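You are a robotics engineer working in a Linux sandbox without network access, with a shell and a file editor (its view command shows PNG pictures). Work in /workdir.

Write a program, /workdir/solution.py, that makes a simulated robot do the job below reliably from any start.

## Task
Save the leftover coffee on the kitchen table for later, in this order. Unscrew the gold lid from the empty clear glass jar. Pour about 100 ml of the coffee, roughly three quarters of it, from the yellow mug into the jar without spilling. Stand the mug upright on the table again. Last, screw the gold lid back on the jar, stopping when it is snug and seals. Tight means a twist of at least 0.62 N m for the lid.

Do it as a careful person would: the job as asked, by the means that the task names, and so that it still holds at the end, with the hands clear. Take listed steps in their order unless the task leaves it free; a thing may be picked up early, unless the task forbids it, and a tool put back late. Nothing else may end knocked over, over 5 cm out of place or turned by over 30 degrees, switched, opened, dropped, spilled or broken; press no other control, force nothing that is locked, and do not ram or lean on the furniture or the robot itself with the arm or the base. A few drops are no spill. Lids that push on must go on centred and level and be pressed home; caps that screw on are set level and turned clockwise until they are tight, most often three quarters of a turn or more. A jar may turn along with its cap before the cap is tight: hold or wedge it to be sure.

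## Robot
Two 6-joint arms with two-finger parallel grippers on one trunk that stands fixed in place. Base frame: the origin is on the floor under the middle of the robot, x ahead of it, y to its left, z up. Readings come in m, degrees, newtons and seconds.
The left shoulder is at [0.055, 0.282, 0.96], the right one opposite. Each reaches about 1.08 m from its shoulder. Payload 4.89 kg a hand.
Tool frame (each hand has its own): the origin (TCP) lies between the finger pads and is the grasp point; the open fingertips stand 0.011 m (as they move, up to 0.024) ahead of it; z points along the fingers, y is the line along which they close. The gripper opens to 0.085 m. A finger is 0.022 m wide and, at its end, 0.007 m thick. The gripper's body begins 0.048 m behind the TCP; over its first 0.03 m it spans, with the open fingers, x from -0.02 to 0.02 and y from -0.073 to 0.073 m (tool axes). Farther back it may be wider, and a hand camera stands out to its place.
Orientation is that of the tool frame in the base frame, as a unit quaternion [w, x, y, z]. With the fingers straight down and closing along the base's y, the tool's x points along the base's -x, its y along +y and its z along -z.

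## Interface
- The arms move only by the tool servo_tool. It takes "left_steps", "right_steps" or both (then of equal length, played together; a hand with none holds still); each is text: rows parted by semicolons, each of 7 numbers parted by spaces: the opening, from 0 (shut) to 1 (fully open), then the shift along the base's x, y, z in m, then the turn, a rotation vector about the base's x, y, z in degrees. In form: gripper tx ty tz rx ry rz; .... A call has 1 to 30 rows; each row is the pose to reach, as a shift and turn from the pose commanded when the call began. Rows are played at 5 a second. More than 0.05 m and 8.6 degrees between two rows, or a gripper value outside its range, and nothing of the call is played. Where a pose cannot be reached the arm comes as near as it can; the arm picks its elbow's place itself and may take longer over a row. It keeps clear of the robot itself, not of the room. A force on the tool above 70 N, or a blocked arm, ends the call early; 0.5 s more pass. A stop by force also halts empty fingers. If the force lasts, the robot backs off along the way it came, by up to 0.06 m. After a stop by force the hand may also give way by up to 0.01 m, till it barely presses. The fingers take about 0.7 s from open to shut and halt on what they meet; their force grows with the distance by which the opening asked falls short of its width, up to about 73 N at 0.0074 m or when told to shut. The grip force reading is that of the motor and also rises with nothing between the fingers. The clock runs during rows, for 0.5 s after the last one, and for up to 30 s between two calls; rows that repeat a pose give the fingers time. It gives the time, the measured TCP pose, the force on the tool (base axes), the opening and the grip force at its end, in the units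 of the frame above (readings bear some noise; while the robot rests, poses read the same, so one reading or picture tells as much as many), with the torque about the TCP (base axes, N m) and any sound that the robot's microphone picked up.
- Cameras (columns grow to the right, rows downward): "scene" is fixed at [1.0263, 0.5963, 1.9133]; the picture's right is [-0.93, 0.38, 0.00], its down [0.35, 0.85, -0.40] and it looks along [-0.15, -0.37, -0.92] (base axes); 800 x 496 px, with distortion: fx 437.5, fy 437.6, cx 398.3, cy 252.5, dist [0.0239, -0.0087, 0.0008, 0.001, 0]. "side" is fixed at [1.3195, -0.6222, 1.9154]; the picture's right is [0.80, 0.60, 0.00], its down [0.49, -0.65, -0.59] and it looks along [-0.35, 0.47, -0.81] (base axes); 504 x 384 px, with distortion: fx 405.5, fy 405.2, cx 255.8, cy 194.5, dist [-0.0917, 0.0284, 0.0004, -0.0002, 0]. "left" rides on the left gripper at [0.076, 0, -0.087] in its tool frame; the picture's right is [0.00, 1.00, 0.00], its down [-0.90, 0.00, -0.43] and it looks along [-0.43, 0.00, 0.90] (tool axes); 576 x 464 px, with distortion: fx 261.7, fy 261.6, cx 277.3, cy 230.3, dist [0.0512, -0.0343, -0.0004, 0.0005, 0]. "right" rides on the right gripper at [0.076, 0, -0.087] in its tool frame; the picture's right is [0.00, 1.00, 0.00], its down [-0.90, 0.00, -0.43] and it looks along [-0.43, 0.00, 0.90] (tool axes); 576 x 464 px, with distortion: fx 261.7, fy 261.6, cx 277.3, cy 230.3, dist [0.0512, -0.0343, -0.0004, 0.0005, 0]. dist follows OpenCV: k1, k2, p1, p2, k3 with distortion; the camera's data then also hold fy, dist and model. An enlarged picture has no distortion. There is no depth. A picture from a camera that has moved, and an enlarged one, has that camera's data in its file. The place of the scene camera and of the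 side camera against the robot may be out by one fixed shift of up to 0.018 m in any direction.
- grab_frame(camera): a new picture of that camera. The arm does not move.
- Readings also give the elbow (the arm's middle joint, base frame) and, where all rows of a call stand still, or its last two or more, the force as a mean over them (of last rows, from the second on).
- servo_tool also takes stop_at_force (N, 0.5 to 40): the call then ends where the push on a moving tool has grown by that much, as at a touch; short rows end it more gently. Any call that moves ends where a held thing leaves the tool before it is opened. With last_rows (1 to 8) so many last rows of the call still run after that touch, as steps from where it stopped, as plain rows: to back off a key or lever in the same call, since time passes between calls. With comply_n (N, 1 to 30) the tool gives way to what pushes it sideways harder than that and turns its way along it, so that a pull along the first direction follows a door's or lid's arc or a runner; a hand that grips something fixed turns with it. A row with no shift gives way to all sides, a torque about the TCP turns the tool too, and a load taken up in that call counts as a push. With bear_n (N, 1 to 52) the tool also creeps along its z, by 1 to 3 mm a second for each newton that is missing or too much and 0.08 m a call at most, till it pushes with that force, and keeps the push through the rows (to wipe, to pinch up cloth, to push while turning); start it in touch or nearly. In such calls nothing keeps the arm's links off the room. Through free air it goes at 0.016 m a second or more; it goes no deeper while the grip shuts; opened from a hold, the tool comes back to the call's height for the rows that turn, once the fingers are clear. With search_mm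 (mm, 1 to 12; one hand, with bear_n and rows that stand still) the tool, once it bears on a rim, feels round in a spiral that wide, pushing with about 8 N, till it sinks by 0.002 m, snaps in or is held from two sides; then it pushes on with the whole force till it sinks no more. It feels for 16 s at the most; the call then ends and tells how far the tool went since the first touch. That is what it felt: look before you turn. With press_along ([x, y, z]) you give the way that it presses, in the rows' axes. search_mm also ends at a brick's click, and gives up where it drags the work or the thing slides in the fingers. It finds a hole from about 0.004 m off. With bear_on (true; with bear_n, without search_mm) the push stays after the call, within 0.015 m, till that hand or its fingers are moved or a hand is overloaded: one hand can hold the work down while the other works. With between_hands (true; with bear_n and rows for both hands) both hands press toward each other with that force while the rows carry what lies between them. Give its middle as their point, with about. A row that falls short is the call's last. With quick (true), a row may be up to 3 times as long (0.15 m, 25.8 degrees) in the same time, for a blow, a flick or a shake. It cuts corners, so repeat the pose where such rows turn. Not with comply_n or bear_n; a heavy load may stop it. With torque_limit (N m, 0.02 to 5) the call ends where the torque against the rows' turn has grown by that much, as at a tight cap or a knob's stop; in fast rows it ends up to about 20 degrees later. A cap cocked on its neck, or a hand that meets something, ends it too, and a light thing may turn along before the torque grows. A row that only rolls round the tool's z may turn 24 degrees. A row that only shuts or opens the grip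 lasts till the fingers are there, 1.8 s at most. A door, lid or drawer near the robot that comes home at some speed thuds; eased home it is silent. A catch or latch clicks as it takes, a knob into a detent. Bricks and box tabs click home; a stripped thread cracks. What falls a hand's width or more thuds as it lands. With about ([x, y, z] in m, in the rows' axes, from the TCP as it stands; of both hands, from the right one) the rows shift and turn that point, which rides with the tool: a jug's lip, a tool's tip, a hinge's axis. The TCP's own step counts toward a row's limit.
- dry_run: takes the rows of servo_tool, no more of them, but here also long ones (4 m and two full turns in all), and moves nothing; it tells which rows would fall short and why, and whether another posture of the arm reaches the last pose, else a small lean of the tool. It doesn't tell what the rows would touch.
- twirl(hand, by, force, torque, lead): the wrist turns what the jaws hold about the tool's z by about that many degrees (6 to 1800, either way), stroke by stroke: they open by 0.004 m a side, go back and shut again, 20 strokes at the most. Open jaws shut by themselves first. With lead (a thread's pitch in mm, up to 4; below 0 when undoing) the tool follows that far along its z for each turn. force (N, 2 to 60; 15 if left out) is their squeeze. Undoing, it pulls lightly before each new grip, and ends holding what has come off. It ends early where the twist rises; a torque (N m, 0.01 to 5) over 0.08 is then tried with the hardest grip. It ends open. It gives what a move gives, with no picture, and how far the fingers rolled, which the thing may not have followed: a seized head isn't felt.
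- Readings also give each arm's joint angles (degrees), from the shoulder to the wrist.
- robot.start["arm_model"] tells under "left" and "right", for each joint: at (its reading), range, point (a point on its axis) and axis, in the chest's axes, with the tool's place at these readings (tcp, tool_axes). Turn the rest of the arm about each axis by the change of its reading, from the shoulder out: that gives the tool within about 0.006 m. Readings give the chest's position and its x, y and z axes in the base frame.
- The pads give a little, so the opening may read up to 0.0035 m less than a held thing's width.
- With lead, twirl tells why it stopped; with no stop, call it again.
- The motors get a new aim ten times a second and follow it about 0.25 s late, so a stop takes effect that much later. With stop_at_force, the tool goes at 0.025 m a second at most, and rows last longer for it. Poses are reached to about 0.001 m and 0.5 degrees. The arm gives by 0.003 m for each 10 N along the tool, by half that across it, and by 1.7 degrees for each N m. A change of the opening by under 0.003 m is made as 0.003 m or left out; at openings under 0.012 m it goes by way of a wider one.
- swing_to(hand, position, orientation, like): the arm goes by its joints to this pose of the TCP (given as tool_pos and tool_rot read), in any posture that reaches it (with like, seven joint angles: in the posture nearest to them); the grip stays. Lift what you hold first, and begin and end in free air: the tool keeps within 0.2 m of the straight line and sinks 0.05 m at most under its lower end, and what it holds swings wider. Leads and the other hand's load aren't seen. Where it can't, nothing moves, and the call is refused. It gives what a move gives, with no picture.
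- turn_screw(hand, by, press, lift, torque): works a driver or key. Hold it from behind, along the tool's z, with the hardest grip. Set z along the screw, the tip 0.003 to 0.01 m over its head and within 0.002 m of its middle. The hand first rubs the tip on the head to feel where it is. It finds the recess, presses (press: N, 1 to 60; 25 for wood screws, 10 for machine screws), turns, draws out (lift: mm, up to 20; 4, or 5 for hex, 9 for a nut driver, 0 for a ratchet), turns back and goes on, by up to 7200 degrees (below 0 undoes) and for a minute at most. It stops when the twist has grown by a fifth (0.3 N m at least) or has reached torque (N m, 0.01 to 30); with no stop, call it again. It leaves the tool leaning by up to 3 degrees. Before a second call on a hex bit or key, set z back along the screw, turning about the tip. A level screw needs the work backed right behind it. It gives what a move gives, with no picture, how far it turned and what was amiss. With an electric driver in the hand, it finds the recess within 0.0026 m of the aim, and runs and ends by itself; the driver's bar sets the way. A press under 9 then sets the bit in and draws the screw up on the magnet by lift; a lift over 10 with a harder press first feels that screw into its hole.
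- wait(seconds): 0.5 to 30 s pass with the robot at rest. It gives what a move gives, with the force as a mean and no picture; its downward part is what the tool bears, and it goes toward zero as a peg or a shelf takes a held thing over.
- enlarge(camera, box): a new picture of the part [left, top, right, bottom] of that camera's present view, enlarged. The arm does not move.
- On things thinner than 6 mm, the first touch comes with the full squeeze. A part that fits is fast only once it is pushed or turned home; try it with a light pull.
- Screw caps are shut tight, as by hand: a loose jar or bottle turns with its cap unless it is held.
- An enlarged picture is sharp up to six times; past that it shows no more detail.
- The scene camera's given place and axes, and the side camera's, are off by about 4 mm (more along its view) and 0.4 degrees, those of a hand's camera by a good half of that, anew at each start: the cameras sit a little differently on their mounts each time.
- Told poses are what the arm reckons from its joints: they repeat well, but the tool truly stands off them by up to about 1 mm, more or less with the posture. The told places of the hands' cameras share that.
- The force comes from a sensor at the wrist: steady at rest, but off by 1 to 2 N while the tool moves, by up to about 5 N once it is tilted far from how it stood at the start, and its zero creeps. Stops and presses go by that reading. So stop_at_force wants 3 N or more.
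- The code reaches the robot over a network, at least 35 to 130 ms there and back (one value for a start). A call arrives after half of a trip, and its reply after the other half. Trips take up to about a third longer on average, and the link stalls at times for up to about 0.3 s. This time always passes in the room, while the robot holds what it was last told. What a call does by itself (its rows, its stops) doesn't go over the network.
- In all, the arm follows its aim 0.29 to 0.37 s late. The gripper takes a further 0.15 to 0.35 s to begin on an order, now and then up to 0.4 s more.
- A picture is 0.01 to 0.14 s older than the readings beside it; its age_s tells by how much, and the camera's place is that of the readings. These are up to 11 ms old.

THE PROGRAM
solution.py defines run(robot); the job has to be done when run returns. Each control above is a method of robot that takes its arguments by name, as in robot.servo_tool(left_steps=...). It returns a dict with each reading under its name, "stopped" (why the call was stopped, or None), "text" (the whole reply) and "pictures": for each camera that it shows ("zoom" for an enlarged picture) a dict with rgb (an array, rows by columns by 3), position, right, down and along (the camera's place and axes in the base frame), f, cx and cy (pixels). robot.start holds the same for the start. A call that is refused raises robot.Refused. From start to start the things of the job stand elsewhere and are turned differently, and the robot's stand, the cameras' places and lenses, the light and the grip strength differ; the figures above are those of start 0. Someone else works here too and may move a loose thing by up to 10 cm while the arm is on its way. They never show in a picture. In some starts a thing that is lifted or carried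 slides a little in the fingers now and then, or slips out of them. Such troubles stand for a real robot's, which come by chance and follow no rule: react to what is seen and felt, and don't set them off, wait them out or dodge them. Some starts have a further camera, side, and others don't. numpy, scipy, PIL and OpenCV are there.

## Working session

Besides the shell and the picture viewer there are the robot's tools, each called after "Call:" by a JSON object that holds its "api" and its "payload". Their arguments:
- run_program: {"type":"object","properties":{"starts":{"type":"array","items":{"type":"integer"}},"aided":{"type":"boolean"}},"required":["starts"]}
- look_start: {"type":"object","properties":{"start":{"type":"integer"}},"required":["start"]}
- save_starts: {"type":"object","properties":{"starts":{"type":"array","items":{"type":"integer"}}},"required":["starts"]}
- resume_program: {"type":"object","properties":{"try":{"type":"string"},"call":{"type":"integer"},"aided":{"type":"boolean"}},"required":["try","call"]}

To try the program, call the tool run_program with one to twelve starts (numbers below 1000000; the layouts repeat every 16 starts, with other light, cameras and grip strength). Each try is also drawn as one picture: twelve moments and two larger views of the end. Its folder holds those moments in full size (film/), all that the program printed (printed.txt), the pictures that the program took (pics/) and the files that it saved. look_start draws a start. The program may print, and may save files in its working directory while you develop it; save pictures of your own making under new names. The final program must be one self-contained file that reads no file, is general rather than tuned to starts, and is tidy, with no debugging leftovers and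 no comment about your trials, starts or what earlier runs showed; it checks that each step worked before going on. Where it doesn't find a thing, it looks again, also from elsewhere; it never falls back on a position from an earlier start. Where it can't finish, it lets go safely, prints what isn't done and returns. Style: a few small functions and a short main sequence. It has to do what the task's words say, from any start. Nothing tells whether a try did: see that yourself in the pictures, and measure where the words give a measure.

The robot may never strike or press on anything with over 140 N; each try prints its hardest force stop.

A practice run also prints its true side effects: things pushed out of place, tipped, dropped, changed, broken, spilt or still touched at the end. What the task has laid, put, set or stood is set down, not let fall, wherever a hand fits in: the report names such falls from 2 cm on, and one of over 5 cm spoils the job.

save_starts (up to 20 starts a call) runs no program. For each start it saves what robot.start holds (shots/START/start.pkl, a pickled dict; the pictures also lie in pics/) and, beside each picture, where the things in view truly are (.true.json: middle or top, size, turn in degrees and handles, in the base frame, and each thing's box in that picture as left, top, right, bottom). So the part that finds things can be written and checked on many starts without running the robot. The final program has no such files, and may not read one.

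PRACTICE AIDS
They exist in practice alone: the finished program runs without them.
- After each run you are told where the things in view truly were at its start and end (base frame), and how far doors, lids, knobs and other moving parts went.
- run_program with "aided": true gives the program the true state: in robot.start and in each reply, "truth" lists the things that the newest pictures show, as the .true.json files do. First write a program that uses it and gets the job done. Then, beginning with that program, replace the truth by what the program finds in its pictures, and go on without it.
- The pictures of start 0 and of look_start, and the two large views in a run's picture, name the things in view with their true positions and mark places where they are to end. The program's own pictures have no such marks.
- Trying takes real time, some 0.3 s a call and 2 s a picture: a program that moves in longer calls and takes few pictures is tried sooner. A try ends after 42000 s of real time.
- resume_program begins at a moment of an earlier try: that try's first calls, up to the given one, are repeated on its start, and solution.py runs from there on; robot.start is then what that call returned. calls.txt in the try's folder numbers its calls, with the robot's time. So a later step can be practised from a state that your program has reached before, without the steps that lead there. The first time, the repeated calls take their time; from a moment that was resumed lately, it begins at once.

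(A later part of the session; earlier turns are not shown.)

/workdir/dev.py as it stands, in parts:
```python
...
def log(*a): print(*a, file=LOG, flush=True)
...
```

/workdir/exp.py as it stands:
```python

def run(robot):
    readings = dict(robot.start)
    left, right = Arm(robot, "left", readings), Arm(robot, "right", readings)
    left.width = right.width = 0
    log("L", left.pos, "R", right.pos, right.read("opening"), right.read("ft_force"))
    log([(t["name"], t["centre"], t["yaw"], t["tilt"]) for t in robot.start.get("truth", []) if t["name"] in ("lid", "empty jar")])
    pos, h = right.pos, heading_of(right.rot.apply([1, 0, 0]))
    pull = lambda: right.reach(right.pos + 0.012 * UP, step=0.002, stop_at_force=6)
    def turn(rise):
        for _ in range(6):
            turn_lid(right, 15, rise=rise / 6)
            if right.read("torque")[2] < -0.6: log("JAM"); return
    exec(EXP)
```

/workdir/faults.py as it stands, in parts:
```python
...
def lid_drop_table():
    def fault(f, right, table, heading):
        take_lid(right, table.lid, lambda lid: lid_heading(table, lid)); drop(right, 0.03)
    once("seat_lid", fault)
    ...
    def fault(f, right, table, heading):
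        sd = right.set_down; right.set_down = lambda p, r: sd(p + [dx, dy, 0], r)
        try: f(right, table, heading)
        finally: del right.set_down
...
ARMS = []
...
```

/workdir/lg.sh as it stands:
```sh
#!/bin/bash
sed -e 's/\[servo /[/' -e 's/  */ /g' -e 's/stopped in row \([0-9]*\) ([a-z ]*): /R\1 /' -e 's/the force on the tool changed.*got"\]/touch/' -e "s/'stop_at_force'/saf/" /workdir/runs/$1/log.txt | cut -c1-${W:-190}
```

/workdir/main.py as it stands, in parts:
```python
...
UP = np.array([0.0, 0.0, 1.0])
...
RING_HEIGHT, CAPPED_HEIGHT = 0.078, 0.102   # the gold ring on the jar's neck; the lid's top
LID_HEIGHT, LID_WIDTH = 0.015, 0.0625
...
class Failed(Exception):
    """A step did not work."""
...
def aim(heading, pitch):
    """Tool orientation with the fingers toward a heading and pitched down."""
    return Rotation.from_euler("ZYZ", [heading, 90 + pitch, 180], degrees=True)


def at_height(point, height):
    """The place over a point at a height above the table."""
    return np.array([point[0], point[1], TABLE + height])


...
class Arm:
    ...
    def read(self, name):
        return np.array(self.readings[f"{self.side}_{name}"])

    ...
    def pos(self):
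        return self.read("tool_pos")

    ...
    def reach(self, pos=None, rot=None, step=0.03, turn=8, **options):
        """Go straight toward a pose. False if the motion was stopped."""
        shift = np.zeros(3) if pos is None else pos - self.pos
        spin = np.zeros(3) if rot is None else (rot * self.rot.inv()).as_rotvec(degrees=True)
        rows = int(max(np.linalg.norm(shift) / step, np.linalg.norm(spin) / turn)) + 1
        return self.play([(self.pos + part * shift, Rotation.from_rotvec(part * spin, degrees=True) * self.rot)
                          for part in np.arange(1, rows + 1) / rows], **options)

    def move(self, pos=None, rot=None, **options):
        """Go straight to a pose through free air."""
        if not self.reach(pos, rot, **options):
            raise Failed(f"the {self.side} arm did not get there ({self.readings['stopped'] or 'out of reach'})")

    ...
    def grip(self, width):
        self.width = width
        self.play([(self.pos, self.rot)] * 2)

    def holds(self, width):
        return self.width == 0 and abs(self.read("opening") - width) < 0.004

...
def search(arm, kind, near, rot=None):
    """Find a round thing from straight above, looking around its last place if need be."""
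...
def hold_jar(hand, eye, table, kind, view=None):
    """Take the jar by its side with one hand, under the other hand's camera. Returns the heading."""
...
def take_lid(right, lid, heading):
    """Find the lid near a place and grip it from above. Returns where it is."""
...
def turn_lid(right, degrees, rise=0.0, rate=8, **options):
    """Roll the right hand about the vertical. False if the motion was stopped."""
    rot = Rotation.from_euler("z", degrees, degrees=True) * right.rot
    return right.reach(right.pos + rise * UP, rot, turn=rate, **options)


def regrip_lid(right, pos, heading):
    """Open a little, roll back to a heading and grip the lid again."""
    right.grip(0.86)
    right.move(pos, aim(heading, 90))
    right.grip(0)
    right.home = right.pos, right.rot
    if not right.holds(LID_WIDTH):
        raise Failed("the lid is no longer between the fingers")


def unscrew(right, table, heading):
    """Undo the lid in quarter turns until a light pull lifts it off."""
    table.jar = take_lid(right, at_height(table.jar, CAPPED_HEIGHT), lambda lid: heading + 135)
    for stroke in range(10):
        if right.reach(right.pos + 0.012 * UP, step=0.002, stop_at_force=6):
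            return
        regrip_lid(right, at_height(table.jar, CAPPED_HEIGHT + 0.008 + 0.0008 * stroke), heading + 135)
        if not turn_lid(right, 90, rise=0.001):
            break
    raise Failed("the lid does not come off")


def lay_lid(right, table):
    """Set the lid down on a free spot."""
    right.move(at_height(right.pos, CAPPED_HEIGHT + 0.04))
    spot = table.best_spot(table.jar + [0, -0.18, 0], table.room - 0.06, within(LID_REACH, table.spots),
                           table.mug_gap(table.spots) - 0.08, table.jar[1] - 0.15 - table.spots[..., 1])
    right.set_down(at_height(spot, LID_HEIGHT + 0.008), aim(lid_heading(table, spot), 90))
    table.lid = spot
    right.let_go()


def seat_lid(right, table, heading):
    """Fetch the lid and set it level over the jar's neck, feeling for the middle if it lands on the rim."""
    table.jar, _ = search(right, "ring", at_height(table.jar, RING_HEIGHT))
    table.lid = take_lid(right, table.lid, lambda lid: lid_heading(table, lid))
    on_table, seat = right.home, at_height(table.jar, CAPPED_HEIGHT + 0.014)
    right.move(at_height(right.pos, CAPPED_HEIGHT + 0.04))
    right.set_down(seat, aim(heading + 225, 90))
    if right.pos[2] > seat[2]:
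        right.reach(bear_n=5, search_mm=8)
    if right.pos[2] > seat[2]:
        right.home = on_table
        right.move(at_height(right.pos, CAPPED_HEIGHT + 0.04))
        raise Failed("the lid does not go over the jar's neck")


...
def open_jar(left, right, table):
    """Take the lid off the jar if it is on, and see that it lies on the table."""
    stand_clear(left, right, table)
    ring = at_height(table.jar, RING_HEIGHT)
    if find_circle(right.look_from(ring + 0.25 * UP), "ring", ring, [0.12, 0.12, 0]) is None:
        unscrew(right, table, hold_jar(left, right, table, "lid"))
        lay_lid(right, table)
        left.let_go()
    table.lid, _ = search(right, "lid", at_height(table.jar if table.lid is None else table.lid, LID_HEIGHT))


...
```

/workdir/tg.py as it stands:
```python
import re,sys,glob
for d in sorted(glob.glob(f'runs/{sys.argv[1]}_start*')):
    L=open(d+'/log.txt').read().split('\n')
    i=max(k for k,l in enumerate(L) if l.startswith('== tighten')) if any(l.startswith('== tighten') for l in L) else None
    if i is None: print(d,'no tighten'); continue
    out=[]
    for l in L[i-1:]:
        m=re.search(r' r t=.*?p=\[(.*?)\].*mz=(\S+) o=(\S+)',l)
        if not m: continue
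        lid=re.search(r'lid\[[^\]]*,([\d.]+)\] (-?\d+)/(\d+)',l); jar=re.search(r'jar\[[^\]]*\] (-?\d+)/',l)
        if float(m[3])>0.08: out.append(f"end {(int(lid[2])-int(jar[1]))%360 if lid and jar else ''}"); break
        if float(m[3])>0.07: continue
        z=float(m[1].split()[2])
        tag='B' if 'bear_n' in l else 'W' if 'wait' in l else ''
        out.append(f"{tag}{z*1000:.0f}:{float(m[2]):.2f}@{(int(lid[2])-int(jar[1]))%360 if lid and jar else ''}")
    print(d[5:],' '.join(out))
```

```bash
cd /workdir && python3 - <<'E'
s=open('main.py').read()
def rep(a,b):
    global s
    assert s.count(a)==1,(s.count(a),a); s=s.replace(a,b)
i=s.index('def regrip_lid'); j=s.index('def lay_lid')
s=s[:i]+'''def regrip_lid(right, pos, heading):
    """Open a little, roll back to a heading and grip the lid again."""
    if right.holds(LID_WIDTH):
        right.grip(0.86)
        right.move(pos, aim(heading, 90))
        right.grip(0)
    right.home = right.pos, right.rot
    if not right.holds(LID_WIDTH):
        raise Failed("the lid is no longer between the fingers")


def unscrew(left, right, table):
    """Undo the lid in quarter turns, under a light pull lest it jam at the thread's end, until it lifts off."""
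    heading = hold_jar(left, right, table, "lid") + 135
    table.jar = take_lid(right, at_height(table.jar, CAPPED_HEIGHT), lambda lid: heading)
    for stroke in range(8):
        if right.reach(right.pos + 0.012 * UP, step=0.002, stop_at_force=6):
            return
        left.move(*left.home)       # the pull has raised the jar a little
        turn_lid(right, 90, rise=0.001, torque_limit=0.5 if stroke else 3)
        regrip_lid(right, at_height(table.jar, CAPPED_HEIGHT + 0.009 + 0.0008 * min(stroke, 3)), heading)
    raise Failed("the lid does not come off")


'''+s[j:]
rep('''        unscrew(right, table, hold_jar(left, right, table, "lid"))
''','''        unscrew(left, right, table)
''')
rep('''    if right.pos[2] > seat[2]:
        right.reach(bear_n=5, search_mm=8)
''','''    for feeling in ({}, {"search_mm": 8}):
        if right.pos[2] > seat[2]:
            right.reach(bear_n=6, **feeling)
''')
open('main.py','w').write(s)
f=open('faults.py').read()
f=f.replace('''    def fault(f, right, table, heading):
        left = ARMS[0]; p, r''','''    def fault(f, left, right, table):
        hold_jar(left, right, table, "lid"); p, r''')
open('faults.py','w').write(f)
E
cat main.py dev.py exp.py > solution.py; echo 'EXP = "right.reach(bear_n=6); right.reach(bear_n=6); tighten(right, h - 225)"' >> solution.py
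```

```text
(no output)
```

Call:
{"api": "resume_program", "payload": {"try": "028_start160051", "call": 153, "aided": true}}

```text
start 160051: the program ran to its end; ended at 333 s after 18 calls; force stops 0; side effects: empty jar is still touched; empty jar/cap is still touched; picture: runs/037_start160051/film.png
truly, at the start (base frame, m): empty jar middle [0.69, 0.09, 0.8], turned -90.0 degrees; mug middle [0.82, -0.008, 0.8], turned 130.0 degrees; kitchen table top [0.945, -0.075, 0.75], turned 180.0 degrees; folded glasses middle [0.675, 0.26, 0.771], turned -118.0 degrees; lid middle [0.688, 0.091, 0.845], turned -90.0 degrees; sweetener box middle [0.715, -0.22, 0.778], turned 165.0 degrees
truly, at the end (base frame, m): empty jar middle [0.68, 0.089, 0.8], turned -62.0 degrees; mug middle [0.821, -0.009, 0.8], turned 131.0 degrees; kitchen table top [0.945, -0.075, 0.75], turned 180.0 degrees; lid middle [0.68, 0.09, 0.845], turned 102.0 degrees; folded glasses middle [0.675, 0.26, 0.771], turned -118.0 degrees; milk carton middle [0.97, 0.15, 0.809], turned -155.0 degrees; sweetener box middle [0.715, -0.22, 0.778], turned 165.0 degrees; teaspoon middle [1.035, 0.06, 0.756], turned -130.0 degrees; biscuit middle [0.808, -0.24, 0.778], turned 157.0 degrees; biscuit middle [0.824, -0.246, 0.778], turned 157.0 degrees; biscuit middle [0.84, -0.253, 0.778], turned 157.0 degrees; biscuit middle [0.856, -0.259, 0.778], turned 157.0 degrees; tablecloth middle [1.011, -0.11, 0.739], its own corners [[1.02, 0.41, 0.751], [0.593, -0.108, 0.654], [1.02, -0.631, 0.751], [1.297, -0.112, 0.504]], 89% lying open; biscuit middle [0.873, -0.266, 0.778], turned 157.0 degrees; biscuit middle [0.889, -0.272, 0.778], turned 157.0 degrees; biscuit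 middle [0.905, -0.279, 0.778], turned 157.0 degrees
truly, parts that move: jug lid turns from 0 (shut) to 75 (open) degrees: -0 at the start, -0 to -0 on the way, -0 at the end
The lid is tight at 0.87 N m.
```

```bash
cd /workdir && cp main.py solution.py; W=220 bash lg.sh 037_start160051 | sed 's/mug\[[^]]*\] [-0-9]*\/[0-9]*//' | head -8
```

```text
L [0.6745 0.0909 0.811 ] R [0.6791 0.0897 0.8642] 0.0617 [ 0.6 -0.5 -1.9]
[('empty jar', [0.68, 0.09, 0.8], -59.0, 0), ('lid', [0.68, 0.09, 0.848], 3.0, 0)]
[r t=295.8] p=[0.6796 0.0902 0.8639] f=[-1.1 -2.3 5.2] mz=0.01 o=0.0617 {'bear_n': 6} jar[0.681,0.09,0.8] -59/1 lid[0.681,0.091,0.848] 3/0 
[r t=296.6] p=[0.6791 0.0899 0.8639] f=[-0.7 -1.7 4.8] mz=0.0 o=0.0617 {'bear_n': 6} jar[0.68,0.09,0.8] -59/1 lid[0.68,0.09,0.848] 3/1 
== tighten
[r t=300.3] p=[0.6796 0.0908 0.8629] f=[0.4 0.5 4.7] mz=0.06 o=0.0617 {'bear_n': 5, 'torque_limit': 0.3} jar[0.68,0.09,0.8] -60/0 lid[0.68,0.09,0.847] -84/0 
[r t=302.3] p=[0.6796 0.091 0.863 ] f=[ 0.2 0.7 -0.4] mz=-0.01 o=0.0736 jar[0.68,0.09,0.8] -59/1 lid[0.68,0.09,0.847] -84/1 
[r t=305.1] p=[0.6794 0.0899 0.8611] f=[0.6 0.3 0.2] mz=-0.01 o=0.0736 jar[0.68,0.09,0.8] -59/1 lid[0.68,0.09,0.847] -84/1 
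```

```bash
cd /workdir && cp main.py main_v5.py; cat main.py dev.py faults.py > solution.py
echo 'FAULTS = {0: "lid_drop_jar(0.015)", 5: "seat_off(0.0025, 0)", 7: "seat_off(0, 0.006)"}' >> solution.py; python3 -m py_compile solution.py && echo ok
cat > us.py <<'E'
# unscrew summary: per stroke, lid angle on the jar, jar height, side force, pull force, torque
import re,sys,glob
for d in sorted(glob.glob(f'runs/{sys.argv[1]}_start*')):
    out=[]; on=False
    for l in open(d+'/log.txt'):
        if l.startswith('== unscrew'): on=True; out.append('|')
        if l.startswith(('== lay_lid','== FAULT lay','== recover')): on=False
        if on and ('torque_limit' in l or "'stop_at_force': 6" in l):
            f=[float(x) for x in re.search(r'f=\[(.*?)\]',l)[1].split()]; jar=re.search(r'jar\[[^\]]*,([\d.]+)\] (-?\d+)/',l); lid=re.search(r'lid\[[^\]]*,([\d.]+)\] (-?\d+)/',l)
            if 'torque_limit' in l: out.append(f"T{(int(lid[2])-int(jar[2]))%360}/j{jar[2]}/s{(f[0]**2+f[1]**2)**.5:.0f}/z{f[2]:.0f}"+('!STOP' if 'stopped' in l else ''))
            else: out.append(f"p{float(jar[1])*1000-800:.0f}"+('' if 'stopped' in l else 'OFF'))
    print(d[5:],*out)
E
```

```text
ok
```

Call:
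{"api": "run_program", "payload": {"starts": [160051,67,64,69,71,76,77,79], "aided": true}}

```text
start 160051: the program ran to its end; ended at 291 s after 157 calls; force stops 0; side effects: none; picture: runs/038_start160051/film.png
truly, at the start (base frame, m): empty jar middle [0.69, 0.09, 0.8], turned -90.0 degrees; mug middle [0.82, -0.008, 0.8], turned 130.0 degrees; kitchen table top [0.945, -0.075, 0.75], turned 180.0 degrees; folded glasses middle [0.675, 0.26, 0.771], turned -118.0 degrees; lid middle [0.688, 0.091, 0.845], turned -90.0 degrees; sweetener box middle [0.715, -0.22, 0.778], turned 165.0 degrees
truly, at the end (base frame, m): empty jar middle [0.689, 0.093, 0.8], turned -90.0 degrees; mug middle [0.821, -0.009, 0.8], turned 130.0 degrees; kitchen table top [0.945, -0.075, 0.75], turned 180.0 degrees; lid middle [0.688, 0.094, 0.845], turned 103.0 degrees; folded glasses middle [0.675, 0.26, 0.771], turned -118.0 degrees; sweetener box middle [0.715, -0.22, 0.778], turned 165.0 degrees; jug lid middle [0.854, -0.446, 0.929], turned to -0.0 degrees (shut 0.0, open 75.0); biscuit middle [0.808, -0.24, 0.778], turned 156.0 degrees; biscuit middle [0.824, -0.246, 0.778], turned 157.0 degrees; biscuit middle [0.84, -0.253, 0.778], turned 157.0 degrees; biscuit middle [0.857, -0.259, 0.778], turned 157.0 degrees; thermal jug middle [0.837, -0.44, 0.84], turned 162.0 degrees; biscuit middle [0.873, -0.266, 0.778], turned 157.0 degrees; biscuit middle [0.889, -0.272, 0.778], turned 157.0 degrees; biscuit middle [0.905, -0.279, 0.778], turned 156.0 degrees
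truly, parts that move: jug lid turns from 0 (shut) to 75 (open) degrees: -0 at the start, -0 to -0 on the way, -0 at the end
The jar holds 94 ml of coffee.
The lid is tight at 0.88 N m.

start 67: the program ran to its end; ended at 304 s after 159 calls; force stops 0; side effects: none; picture: runs/038_start67/film.png
truly, at the start (base frame, m): empty jar middle [0.69, 0.09, 0.8], turned -90.0 degrees; mug middle [0.82, -0.008, 0.8], turned 130.0 degrees; kitchen table top [0.945, -0.075, 0.75], turned 180.0 degrees; lid middle [0.688, 0.091, 0.845], turned -90.0 degrees; folded glasses middle [0.675, 0.26, 0.771], turned -118.0 degrees; sweetener box middle [0.715, -0.22, 0.778], turned 165.0 degrees
truly, at the end (base frame, m): empty jar middle [0.689, 0.093, 0.8], turned -90.0 degrees; mug middle [0.82, -0.008, 0.8], turned 130.0 degrees; kitchen table top [0.945, -0.075, 0.75], turned 180.0 degrees; lid middle [0.688, 0.094, 0.845], turned 100.0 degrees; folded glasses middle [0.675, 0.26, 0.771], turned -118.0 degrees; sweetener box middle [0.715, -0.22, 0.778], turned 165.0 degrees; jug lid middle [0.854, -0.446, 0.929], turned to -0.0 degrees (shut 0.0, open 75.0); biscuit middle [0.808, -0.24, 0.778], turned 157.0 degrees; biscuit middle [0.824, -0.246, 0.778], turned 157.0 degrees; biscuit middle [0.84, -0.253, 0.778], turned 157.0 degrees; biscuit middle [0.857, -0.259, 0.778], turned 157.0 degrees; thermal jug middle [0.837, -0.44, 0.84], turned 162.0 degrees; biscuit middle [0.873, -0.266, 0.778], turned 157.0 degrees; biscuit middle [0.889, -0.272, 0.778], turned 157.0 degrees; biscuit middle [0.905, -0.279, 0.778], turned 157.0 degrees
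truly, parts that move: jug lid turns from 0 (shut) to 75 (open) degrees: -0 at the start, -0 to -0 on the way, -0 at the end
The jar holds 90 ml of coffee.
The lid is tight at 0.86 N m.

start 64: the program ran to its end; ended at 314 s after 164 calls; force stops 0; side effects: none; picture: runs/038_start64/film.png
truly, at the start (base frame, m): empty jar middle [0.779, 0.109, 0.8], turned 85.0 degrees; mug middle [0.87, -0.008, 0.8], turned 130.0 degrees; kitchen table top [0.995, -0.075, 0.75], turned 180.0 degrees; folded glasses middle [0.725, 0.26, 0.771], turned -118.0 degrees; lid middle [0.778, 0.11, 0.845], turned 85.0 degrees; sweetener box middle [0.765, -0.22, 0.778], turned 165.0 degrees
truly, at the end (base frame, m): empty jar middle [0.764, 0.094, 0.8], turned 87.0 degrees; mug middle [0.871, -0.01, 0.8], turned 130.0 degrees; kitchen table top [0.995, -0.075, 0.75], turned 180.0 degrees; lid middle [0.763, 0.095, 0.845], turned -87.0 degrees; folded glasses middle [0.725, 0.26, 0.771], turned -118.0 degrees; sweetener box middle [0.765, -0.22, 0.778], turned 165.0 degrees; jug lid middle [0.904, -0.446, 0.929], turned to -0.0 degrees (shut 0.0, open 75.0); biscuit middle [0.858, -0.24, 0.778], turned 156.0 degrees; biscuit middle [0.874, -0.246, 0.778], turned 157.0 degrees; biscuit middle [0.89, -0.253, 0.778], turned 157.0 degrees; biscuit middle [0.906, -0.259, 0.778], turned 157.0 degrees
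truly, parts that move: jug lid turns from 0 (shut) to 75 (open) degrees: -0 at the start, -0 to -0 on the way, -0 at the end
The jar holds 94 ml of coffee.
The lid is tight at 0.87 N m.

start 69: the program ran to its end; ended at 225 s after 171 calls; force stops 0; side effects: empty jar/cap on the floor; picture: runs/038_start69/film.png
truly, at the start (base frame, m): empty jar middle [0.747, 0.106, 0.8], turned -83.0 degrees; mug middle [0.87, -0.008, 0.8], turned 130.0 degrees; kitchen table top [0.995, -0.075, 0.75], turned 180.0 degrees; lid middle [0.746, 0.107, 0.845], turned -83.0 degrees; folded glasses middle [0.725, 0.26, 0.771], turned -118.0 degrees; sweetener box middle [0.765, -0.22, 0.778], turned 165.0 degrees
truly, at the end (base frame, m): empty jar middle [0.747, 0.107, 0.8], turned -84.0 degrees; mug middle [0.87, -0.008, 0.8], turned 130.0 degrees; kitchen table top [0.995, -0.075, 0.75], turned 180.0 degrees; folded glasses middle [0.725, 0.26, 0.771], turned -118.0 degrees; sweetener box middle [0.765, -0.22, 0.778], turned 165.0 degrees
truly, parts that move: jug lid turns from 0 (shut) to 75 (open) degrees: -0 at the start, -0 to -0 on the way, -0 at the end
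Mishap: the lid is no longer between the fingers.
Mishap: the lid is not to be seen.
Mishap: the lid is not to be seen.
Mishap: the lid is not to be seen.
Mishap: the lid is not to be seen.
Mishap: the lid is not to be seen.
Mishap: the lid is not to be seen.
Mishap: the lid is not to be seen.
Not done: open jar, pour, stand mug, close jar, stand clear

start 71: the program ran to its end; ended at 323 s after 170 calls; force stops 0; side effects: none; picture: runs/038_start71/film.png
truly, at the start (base frame, m): empty jar middle [0.69, 0.097, 0.8], turned -3.0 degrees; mug middle [0.82, -0.008, 0.8], turned 130.0 degrees; kitchen table top [0.945, -0.075, 0.75], turned 180.0 degrees; sweetener box middle [0.715, -0.22, 0.778], turned 165.0 degrees; lid middle [0.689, 0.097, 0.845], turned -3.0 degrees; biscuit middle [0.807, -0.242, 0.778], turned 158.0 degrees; folded glasses middle [0.675, 0.26, 0.771], turned -118.0 degrees; jug lid middle [0.854, -0.446, 0.929], turned to -0.0 degrees (shut 0.0, open 75.0); biscuit middle [0.823, -0.249, 0.778], turned 158.0 degrees
truly, at the end (base frame, m): empty jar middle [0.69, 0.099, 0.8], turned -1.0 degrees; mug middle [0.825, -0.07, 0.8], turned 162.0 degrees; kitchen table top [0.945, -0.075, 0.75], turned 180.0 degrees; lid middle [0.689, 0.099, 0.845], turned 130.0 degrees; folded glasses middle [0.675, 0.26, 0.771], turned -118.0 degrees; sweetener box middle [0.715, -0.22, 0.778], turned 165.0 degrees; jug lid middle [0.854, -0.446, 0.929], turned to -0.0 degrees (shut 0.0, open 75.0); biscuit middle [0.808, -0.24, 0.778], turned 156.0 degrees; biscuit middle [0.824, -0.246, 0.778], turned 157.0 degrees; biscuit middle [0.84, -0.253, 0.778], turned 157.0 degrees; biscuit middle [0.856, -0.259, 0.778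], turned 157.0 degrees; thermal jug middle [0.837, -0.44, 0.84], turned 162.0 degrees; biscuit middle [0.873, -0.266, 0.778], turned 157.0 degrees; biscuit middle [0.889, -0.272, 0.778], turned 157.0 degrees; biscuit middle [0.905, -0.279, 0.778], turned 156.0 degrees
truly, parts that move: jug lid turns from 0 (shut) to 75 (open) degrees: -0 at the start, -0 to -0 on the way, -0 at the end
Mishap: the left arm did not get there (stopped in row 11 (left hand): the held thing left the tool; the commanded pose is now the measured one).
The jar holds 100 ml of coffee.
The lid is tight at 0.88 N m.

start 76: the program ran to its end; ended at 298 s after 159 calls; force stops 0; side effects: none; picture: runs/038_start76/film.png
truly, at the start (base frame, m): empty jar middle [0.686, 0.096, 0.8], turned 178.0 degrees; mug middle [0.82, -0.008, 0.8], turned 130.0 degrees; kitchen table top [0.945, -0.075, 0.75], turned 180.0 degrees; sweetener box middle [0.715, -0.22, 0.778], turned 165.0 degrees; folded glasses middle [0.675, 0.26, 0.771], turned -118.0 degrees; lid middle [0.685, 0.097, 0.845], turned 178.0 degrees; biscuit middle [0.807, -0.242, 0.778], turned 158.0 degrees; biscuit middle [0.823, -0.249, 0.778], turned 158.0 degrees; jug lid middle [0.854, -0.446, 0.929], turned to -0.0 degrees (shut 0.0, open 75.0)
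truly, at the end (base frame, m): empty jar middle [0.686, 0.099, 0.8], turned -180.0 degrees; mug middle [0.82, -0.009, 0.8], turned 130.0 degrees; kitchen table top [0.945, -0.075, 0.75], turned 180.0 degrees; lid middle [0.685, 0.099, 0.845], turned 12.0 degrees; folded glasses middle [0.675, 0.26, 0.771], turned -118.0 degrees; sweetener box middle [0.715, -0.22, 0.778], turned 165.0 degrees; jug lid middle [0.854, -0.446, 0.929], turned to -0.0 degrees (shut 0.0, open 75.0); biscuit middle [0.808, -0.24, 0.778], turned 156.0 degrees; biscuit middle [0.824, -0.246, 0.778], turned 157.0 degrees; biscuit middle [0.84, -0.253, 0.778], turned 157.0 degrees; biscuit middle [0.856, -0.259, 0.778], turned 157.0 degrees; thermal jug middle [0.837, -0.44, 0.84], turned 162.0 degrees; biscuit middle [0.873, -0.266, 0.778], turned 157.0 degrees; biscuit middle [0.889, -0.272, 0.778], turned 157.0 degrees; biscuit middle [0.905, -0.279, 0.778], turned 157.0 degrees
truly, parts that move: jug lid turns from 0 (shut) to 75 (open) degrees: -0 at the start, -0 to -0 on the way, -0 at the end
The jar holds 99 ml of coffee.
The lid is tight at 0.84 N m.

start 77: the program ran to its end; ended at 294 s after 151 calls; force stops 0; side effects: none; picture: runs/038_start77/film.png
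truly, at the start (base frame, m): empty jar middle [0.688, 0.1, 0.8], turned 76.0 degrees; mug middle [0.82, -0.008, 0.8], turned 130.0 degrees; kitchen table top [0.945, -0.075, 0.75], turned 180.0 degrees; sweetener box middle [0.715, -0.22, 0.778], turned 165.0 degrees; lid middle [0.687, 0.101, 0.845], turned 76.0 degrees; folded glasses middle [0.675, 0.26, 0.771], turned -118.0 degrees; biscuit middle [0.807, -0.242, 0.778], turned 158.0 degrees; jug lid middle [0.854, -0.446, 0.929], turned to -0.0 degrees (shut 0.0, open 75.0); biscuit middle [0.823, -0.249, 0.778], turned 158.0 degrees; biscuit middle [0.839, -0.256, 0.778], turned 158.0 degrees; biscuit middle [0.855, -0.262, 0.778], turned 158.0 degrees; biscuit middle [0.872, -0.269, 0.778], turned 158.0 degrees; biscuit middle [0.888, -0.275, 0.778], turned 158.0 degrees; thermal jug middle [0.837, -0.44, 0.84], turned 162.0 degrees; biscuit middle [0.904, -0.282, 0.778], turned 158.0 degrees
truly, at the end (base frame, m): empty jar middle [0.688, 0.1, 0.8], turned 75.0 degrees; mug middle [0.82, -0.008, 0.8], turned 130.0 degrees; kitchen table top [0.945, -0.075, 0.75], turned 180.0 degrees; lid middle [0.687, 0.101, 0.845], turned 179.0 degrees; folded glasses middle [0.675, 0.26, 0.771], turned -118.0 degrees; sweetener box middle [0.715, -0.22, 0.778], turned 165.0 degrees; jug lid middle [0.854, -0.446, 0.929], turned to -0.0 degrees (shut 0.0, open 75.0); biscuit middle [0.808, -0.24, 0.778], turned 156.0 degrees; biscuit middle [0.824, -0.246, 0.778], turned 157.0 degrees; biscuit middle [0.84, -0.253, 0.778], turned 157.0 degrees; biscuit middle [0.856, -0.259, 0.778], turned 157.0 degrees; thermal jug middle [0.837, -0.44, 0.84], turned 162.0 degrees; biscuit middle [0.873, -0.266, 0.778], turned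 157.0 degrees; biscuit middle [0.889, -0.272, 0.778], turned 156.0 degrees; biscuit middle [0.905, -0.279, 0.778], turned 156.0 degrees
truly, parts that move: jug lid turns from 0 (shut) to 75 (open) degrees: -0 at the start, -0 to -0 on the way, -0 at the end
The jar holds 94 ml of coffee.
The lid is tight at 0.88 N m.

start 79: the program ran to its end; ended at 324 s after 175 calls; force stops 0; side effects: none; picture: runs/038_start79/film.png
truly, at the start (base frame, m): empty jar middle [0.813, 0.109, 0.8], turned 96.0 degrees; mug middle [0.82, -0.008, 0.8], turned 130.0 degrees; kitchen table top [0.945, -0.075, 0.75], turned -180.0 degrees; folded glasses middle [0.675, 0.26, 0.771], turned -118.0 degrees; lid middle [0.813, 0.109, 0.845], turned 96.0 degrees; sweetener box middle [0.715, -0.22, 0.778], turned 165.0 degrees; biscuit middle [0.807, -0.242, 0.778], turned 158.0 degrees
truly, at the end (base frame, m): empty jar middle [0.766, 0.093, 0.8], turned 93.0 degrees; mug middle [0.819, -0.009, 0.8], turned 137.0 degrees; kitchen table top [0.945, -0.075, 0.75], turned -180.0 degrees; folded glasses middle [0.675, 0.26, 0.771], turned -118.0 degrees; sweetener box middle [0.715, -0.22, 0.778], turned 164.0 degrees; lid middle [0.767, 0.092, 0.845], turned -167.0 degrees; jug lid middle [0.854, -0.446, 0.929], turned to -0.0 degrees (shut 0.0, open 75.0); biscuit middle [0.808, -0.239, 0.778], turned 156.0 degrees; biscuit middle [0.824, -0.246, 0.778], turned 157.0 degrees; biscuit middle [0.84, -0.252, 0.778], turned 157.0 degrees; biscuit middle [0.857, -0.259, 0.778], turned 157.0 degrees; thermal jug middle [0.837, -0.44, 0.84], turned 162.0 degrees; biscuit middle [0.873, -0.265, 0.778], turned 157.0 degrees; biscuit middle [0.889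, -0.272, 0.778], turned 157.0 degrees; biscuit middle [0.905, -0.279, 0.778], turned 157.0 degrees
truly, parts that move: jug lid turns from 0 (shut) to 75 (open) degrees: -0 at the start, -0 to -0 on the way, -0 at the end
The jar holds 89 ml of coffee.
The jar holds 103 ml of coffee.
The lid is tight at 0.86 N m.
```

```bash
cd /workdir && cp main.py solution.py; python3 us.py 038; python3 tg.py 038 | cut -c1-130; grep -H "'bear_n': 6" runs/038*/log.txt | cut -c6-190
```

```text
038_start160051 | p0 T90/j-89/s3/z-1 p1 T179/j-89/s2/z-3 p1 T269/j-89/s2/z-3 p0 T359/j-89/s2/z0 p0OFF
038_start64 | p2 T87/j88/s1/z-2 p2 T177/j88/s1/z-3 p2 T267/j88/s1/z-2 p2 T356/j88/s0/z0 p1OFF
038_start67 | p1 T90/j-89/s1/z-3 p1 T180/j-89/s3/z-3 p0 T270/j-89/s3/z-2 p1 T0/j-89/s0/z-0 p0OFF
038_start69 | p1 T90/j-82/s2/z-2 p1 T179/j-82/s3/z-2 p1 T269/j-82/s2/z-2 p1 T359/j-82/s0/z0
038_start71 | p1 T90/j-1/s3/z-4 p1 T180/j-1/s4/z-3 p1 T270/j-1/s5/z-1 p0OFF
038_start76 | p1 T89/j180/s1/z-3 p1 T179/j180/s3/z-3 p1 T269/j180/s3/z-3 p2 T358/j180/s0/z-0 p0OFF
038_start77 | p1 T90/j77/s3/z-2 p1 T180/j77/s1/z-3 p0 T270/j77/s3/z0 p0OFF
038_start79 | p2 T90/j96/s2/z-3 p2 T179/j97/s5/z-4 p1 T270/j97/s8/z-2 p0OFF
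038_start160051 864:-0.01@91 B863:0.06@5 861:-0.01@5 B860:0.07@278 862:-0.01@278 B862:-0.38@202 862:0.06@202 862:0.46@201 862:0.53
038_start64 B864:-0.01@84 B864:0.05@357 861:0.00@357 B860:0.07@270 860:0.00@270 B860:-0.23@195 860:0.13@195 860:0.45@194 860:0.54@
038_start67 B864:0.00@87 B863:0.04@1 862:-0.01@1 B861:0.06@274 863:0.01@274 B863:-0.30@199 863:0.09@199 863:0.47@198 863:0.55@197 
runs/038_start69 no tighten
038_start71 B859:0.01@30 B858:0.06@303 861:0.00@303 B860:0.06@216 861:0.00@216 B860:-0.25@141 860:0.28@141 860:0.46@140 860:0.53@1
038_start76 B864:0.00@89 B863:0.06@3 863:-0.01@3 B862:0.02@276 862:0.00@276 B861:-0.26@201 861:0.32@201 861:0.45@200 861:0.52@198 
038_start77 864:-0.01@3 B863:0.03@276 862:-0.01@276 B861:0.07@189 862:0.02@189 B861:-0.16@114 861:0.28@114 861:0.45@112 861:0.55@1
038_start79 864:0.02@358 B863:0.06@271 861:0.01@271 B860:0.09@184 864:0.01@184 B863:-0.29@109 863:0.17@109 863:0.46@109 863:0.53@1
038_start64/log.txt:[servo r t=259.9] p=[0.764  0.0941 0.8726] f=[-1.1  0.2  4.2] mz=-0.02 o=0.0628 {'bear_n': 6}  jar[0.765,0.094,0.8] 88/0 lid[0.765,0.095,0.856] 172/1 mug[0.871,-0.01
038_start64/log.txt:[servo r t=263.7] p=[0.7636 0.0931 0.8645] f=[ 1.  -0.1  1.2] mz=-0.01 o=0.0628 {'bear_n': 6, 'search_mm': 8} ['the right tool went since the first touch: [-0.0006, 
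038_start67/log.txt:[servo r t=246.6] p=[0.6887 0.0914 0.8699] f=[0.3 0.3 0.5] mz=0.02 o=0.0623 {'bear_n': 6}  jar[0.69,0.091,0.8] -89/2 lid[0.689,0.091,0.854] -1/1 mug[0.82,-0.008,0.8]
038_start67/log.txt:[servo r t=255.1] p=[0.6889 0.0936 0.864 ] f=[ 0.1 -0.3  2. ] mz=0.0 o=0.0623 {'bear_n': 6, 'search_mm': 8} ['the right tool went since the first touch: [-0.0003, 0.
038_start71/log.txt:[servo r t=262.5] p=[0.6894 0.106  0.8679] f=[-0.5 -0.4  3.6] mz=-0.02 o=0.0621 {'bear_n': 6}  jar[0.69,0.098,0.8] -1/1 lid[0.69,0.106,0.857] 29/0 mug[0.825,-0.07,0.
038_start71/log.txt:[servo r t=272.2] p=[0.6892 0.0996 0.8594] f=[ 1.3 -1.4  2. ] mz=0.01 o=0.0621 {'bear_n': 6, 'search_mm': 8} ['the right tool went since the first touch: [-0.0003, -
038_start76/log.txt:[servo r t=245.5] p=[0.6861 0.0983 0.8713] f=[0.1 0.  2.7] mz=0.0 o=0.0628 {'bear_n': 6}  jar[0.687,0.098,0.8] -179/2 lid[0.687,0.099,0.856] -90/0 mug[0.82,-0.009,0.
038_start76/log.txt:[servo r t=249.2] p=[0.6862 0.0992 0.8635] f=[-0.2  0.   0.2] mz=0.0 o=0.0628 {'bear_n': 6, 'search_mm': 8} ['the right tool went since the first touch: [0.0, 0.0006
```

```bash
cd /workdir && cat lg.sh && W=240 bash lg.sh 038_start69 | tail -60; diff main.py solution.py | head
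```

```text
#!/bin/bash
sed -e 's/\[servo /[/' -e 's/  */ /g' -e 's/stopped in row \([0-9]*\) ([a-z ]*): /R\1 /' -e 's/the force on the tool changed.*got"\]/touch/' -e "s/'stop_at_force'/saf/" /workdir/runs/$1/log.txt | cut -c1-${W:-190}
[r t=200.2] p=[0.8281 0.0832 1.0355] f=[ 0.5 0. -0.1] mz=0.05 o=0.0853 jar[0.747,0.107,0.8] -84/2 mug[0.87,-0.008,0.8] 130/0
 pic r #50
 find_fingers [-2.4 3.2 -0.9] 0.42
 find_circle lid None 0.31
 find_circle lid None 0.49
[r t=202.3] p=[ 0.7285 -0.0673 1.0345] f=[ 0.7 0. -0.7] mz=0.08 o=0.0853 jar[0.747,0.107,0.8] -84/2 mug[0.87,-0.008,0.8] 130/0
 pic r #51
 find_fingers [-1.2 1.9 0.4] 0.48
 find_circle lid None 0.24
 find_circle lid None 0.41
[r t=205.2] p=[0.7283 0.2339 1.035 ] f=[ 1.3 -0.5 -0.3] mz=0.13 o=0.0853 jar[0.747,0.107,0.8] -84/2 mug[0.87,-0.008,0.8] 130/0
 pic r #52
 find_fingers [-0.6 2. 0.6] 0.41
 find_circle lid None 0.22
 find_circle lid None 0.48
[r t=207.2] p=[0.6278 0.0825 1.0345] f=[ 1.1 -0.1 -0.5] mz=0.12 o=0.0853 jar[0.747,0.107,0.8] -84/2 mug[0.87,-0.008,0.8] 130/0
 pic r #53
 find_fingers [-7.8 5.5 7.6] 0.4
 find_circle lid None 0.2
 find_circle lid None 0.51
== recover right
== recover left
[swing r t=209.1] p=[ 0.5798 -0.2599 1.0802] f=[ 0.9 0.7 -0.4] mz=0.07 o=0.0853 jar[0.747,0.107,0.8] -84/2 mug[0.87,-0.008,0.8] 130/0
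[swing l t=210.0] p=[0.5794 0.26 1.0799] f=[ 1. -0.9 -0.9] mz=0.11 o=0.0853 jar[0.747,0.107,0.8] -84/2 mug[0.87,-0.008,0.8] 130/0
[r t=213.5] p=[0.7279 0.0824 0.968 ] f=[0.9 0.1 0. ] mz=0.08 o=0.0853 jar[0.747,0.107,0.8] -84/2 mug[0.87,-0.008,0.8] 130/0
 pic r #54
 find_fingers [-0.4 2. 1.1] 0.42
 find_circle ring [0.7461 0.1082 0.829 ] 0.87
[r t=215.6] p=[0.7285 0.0837 0.9599] f=[ 0.9 -0.2 -0.2] mz=0.11 o=0.0853 jar[0.747,0.107,0.8] -84/2 mug[0.87,-0.008,0.8] 130/0
 pic r #55
 find_fingers [-0.9 2.1 0.9] 0.44
 find_circle lid None 0.24
 find_circle lid None 0.41
[r t=217.0] p=[0.7287 0.0828 1.035 ] f=[ 0.8 0. -0.2] mz=0.08 o=0.0853 jar[0.747,0.107,0.8] -84/2 mug[0.87,-0.008,0.8] 130/0
 pic r #56
 find_fingers [-1.8 2.6 1.1] 0.42
 find_circle lid None 0.31
 find_circle lid None 0.43
[r t=218.7] p=[0.8278 0.083 1.0342] f=[ 0.7 -0.1 -0.6] mz=0.08 o=0.0853 jar[0.747,0.107,0.8] -84/2 mug[0.87,-0.008,0.8] 130/0
 pic r #57
 find_fingers [-2.5 3.2 -0.9] 0.39
 find_circle lid None 0.29
 find_circle lid None 0.46
[r t=220.7] p=[ 0.7283 -0.0674 1.0353] f=[ 0.9 0. -0.2] mz=0.08 o=0.0853 jar[0.747,0.107,0.8] -84/2 mug[0.87,-0.008,0.8] 130/0
 pic r #58
 find_fingers [-1.3 2.6 0.5] 0.47
 find_circle lid None 0.25
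 find_circle lid None 0.42
[r t=223.4] p=[0.7286 0.2341 1.0349] f=[ 0.6 0.2 -0.5] mz=0.06 o=0.0853 jar[0.747,0.107,0.8] -84/2 mug[0.87,-0.008,0.8] 130/0
 pic r #59
 find_fingers [-0.6 2.1 1. ] 0.44
 find_circle lid None 0.22
 find_circle lid None 0.44
[r t=225.4] p=[0.6284 0.0825 1.0343] f=[ 1.2 0. -0.5] mz=0.09 o=0.0853 jar[0.747,0.107,0.8] -84/2 mug[0.87,-0.008,0.8] 130/0
 pic r #60
 find_fingers [-6.1 4.8 6.4] 0.39
 find_circle lid None 0.21
 find_circle lid None 0.48
== recover right
== recover left
```

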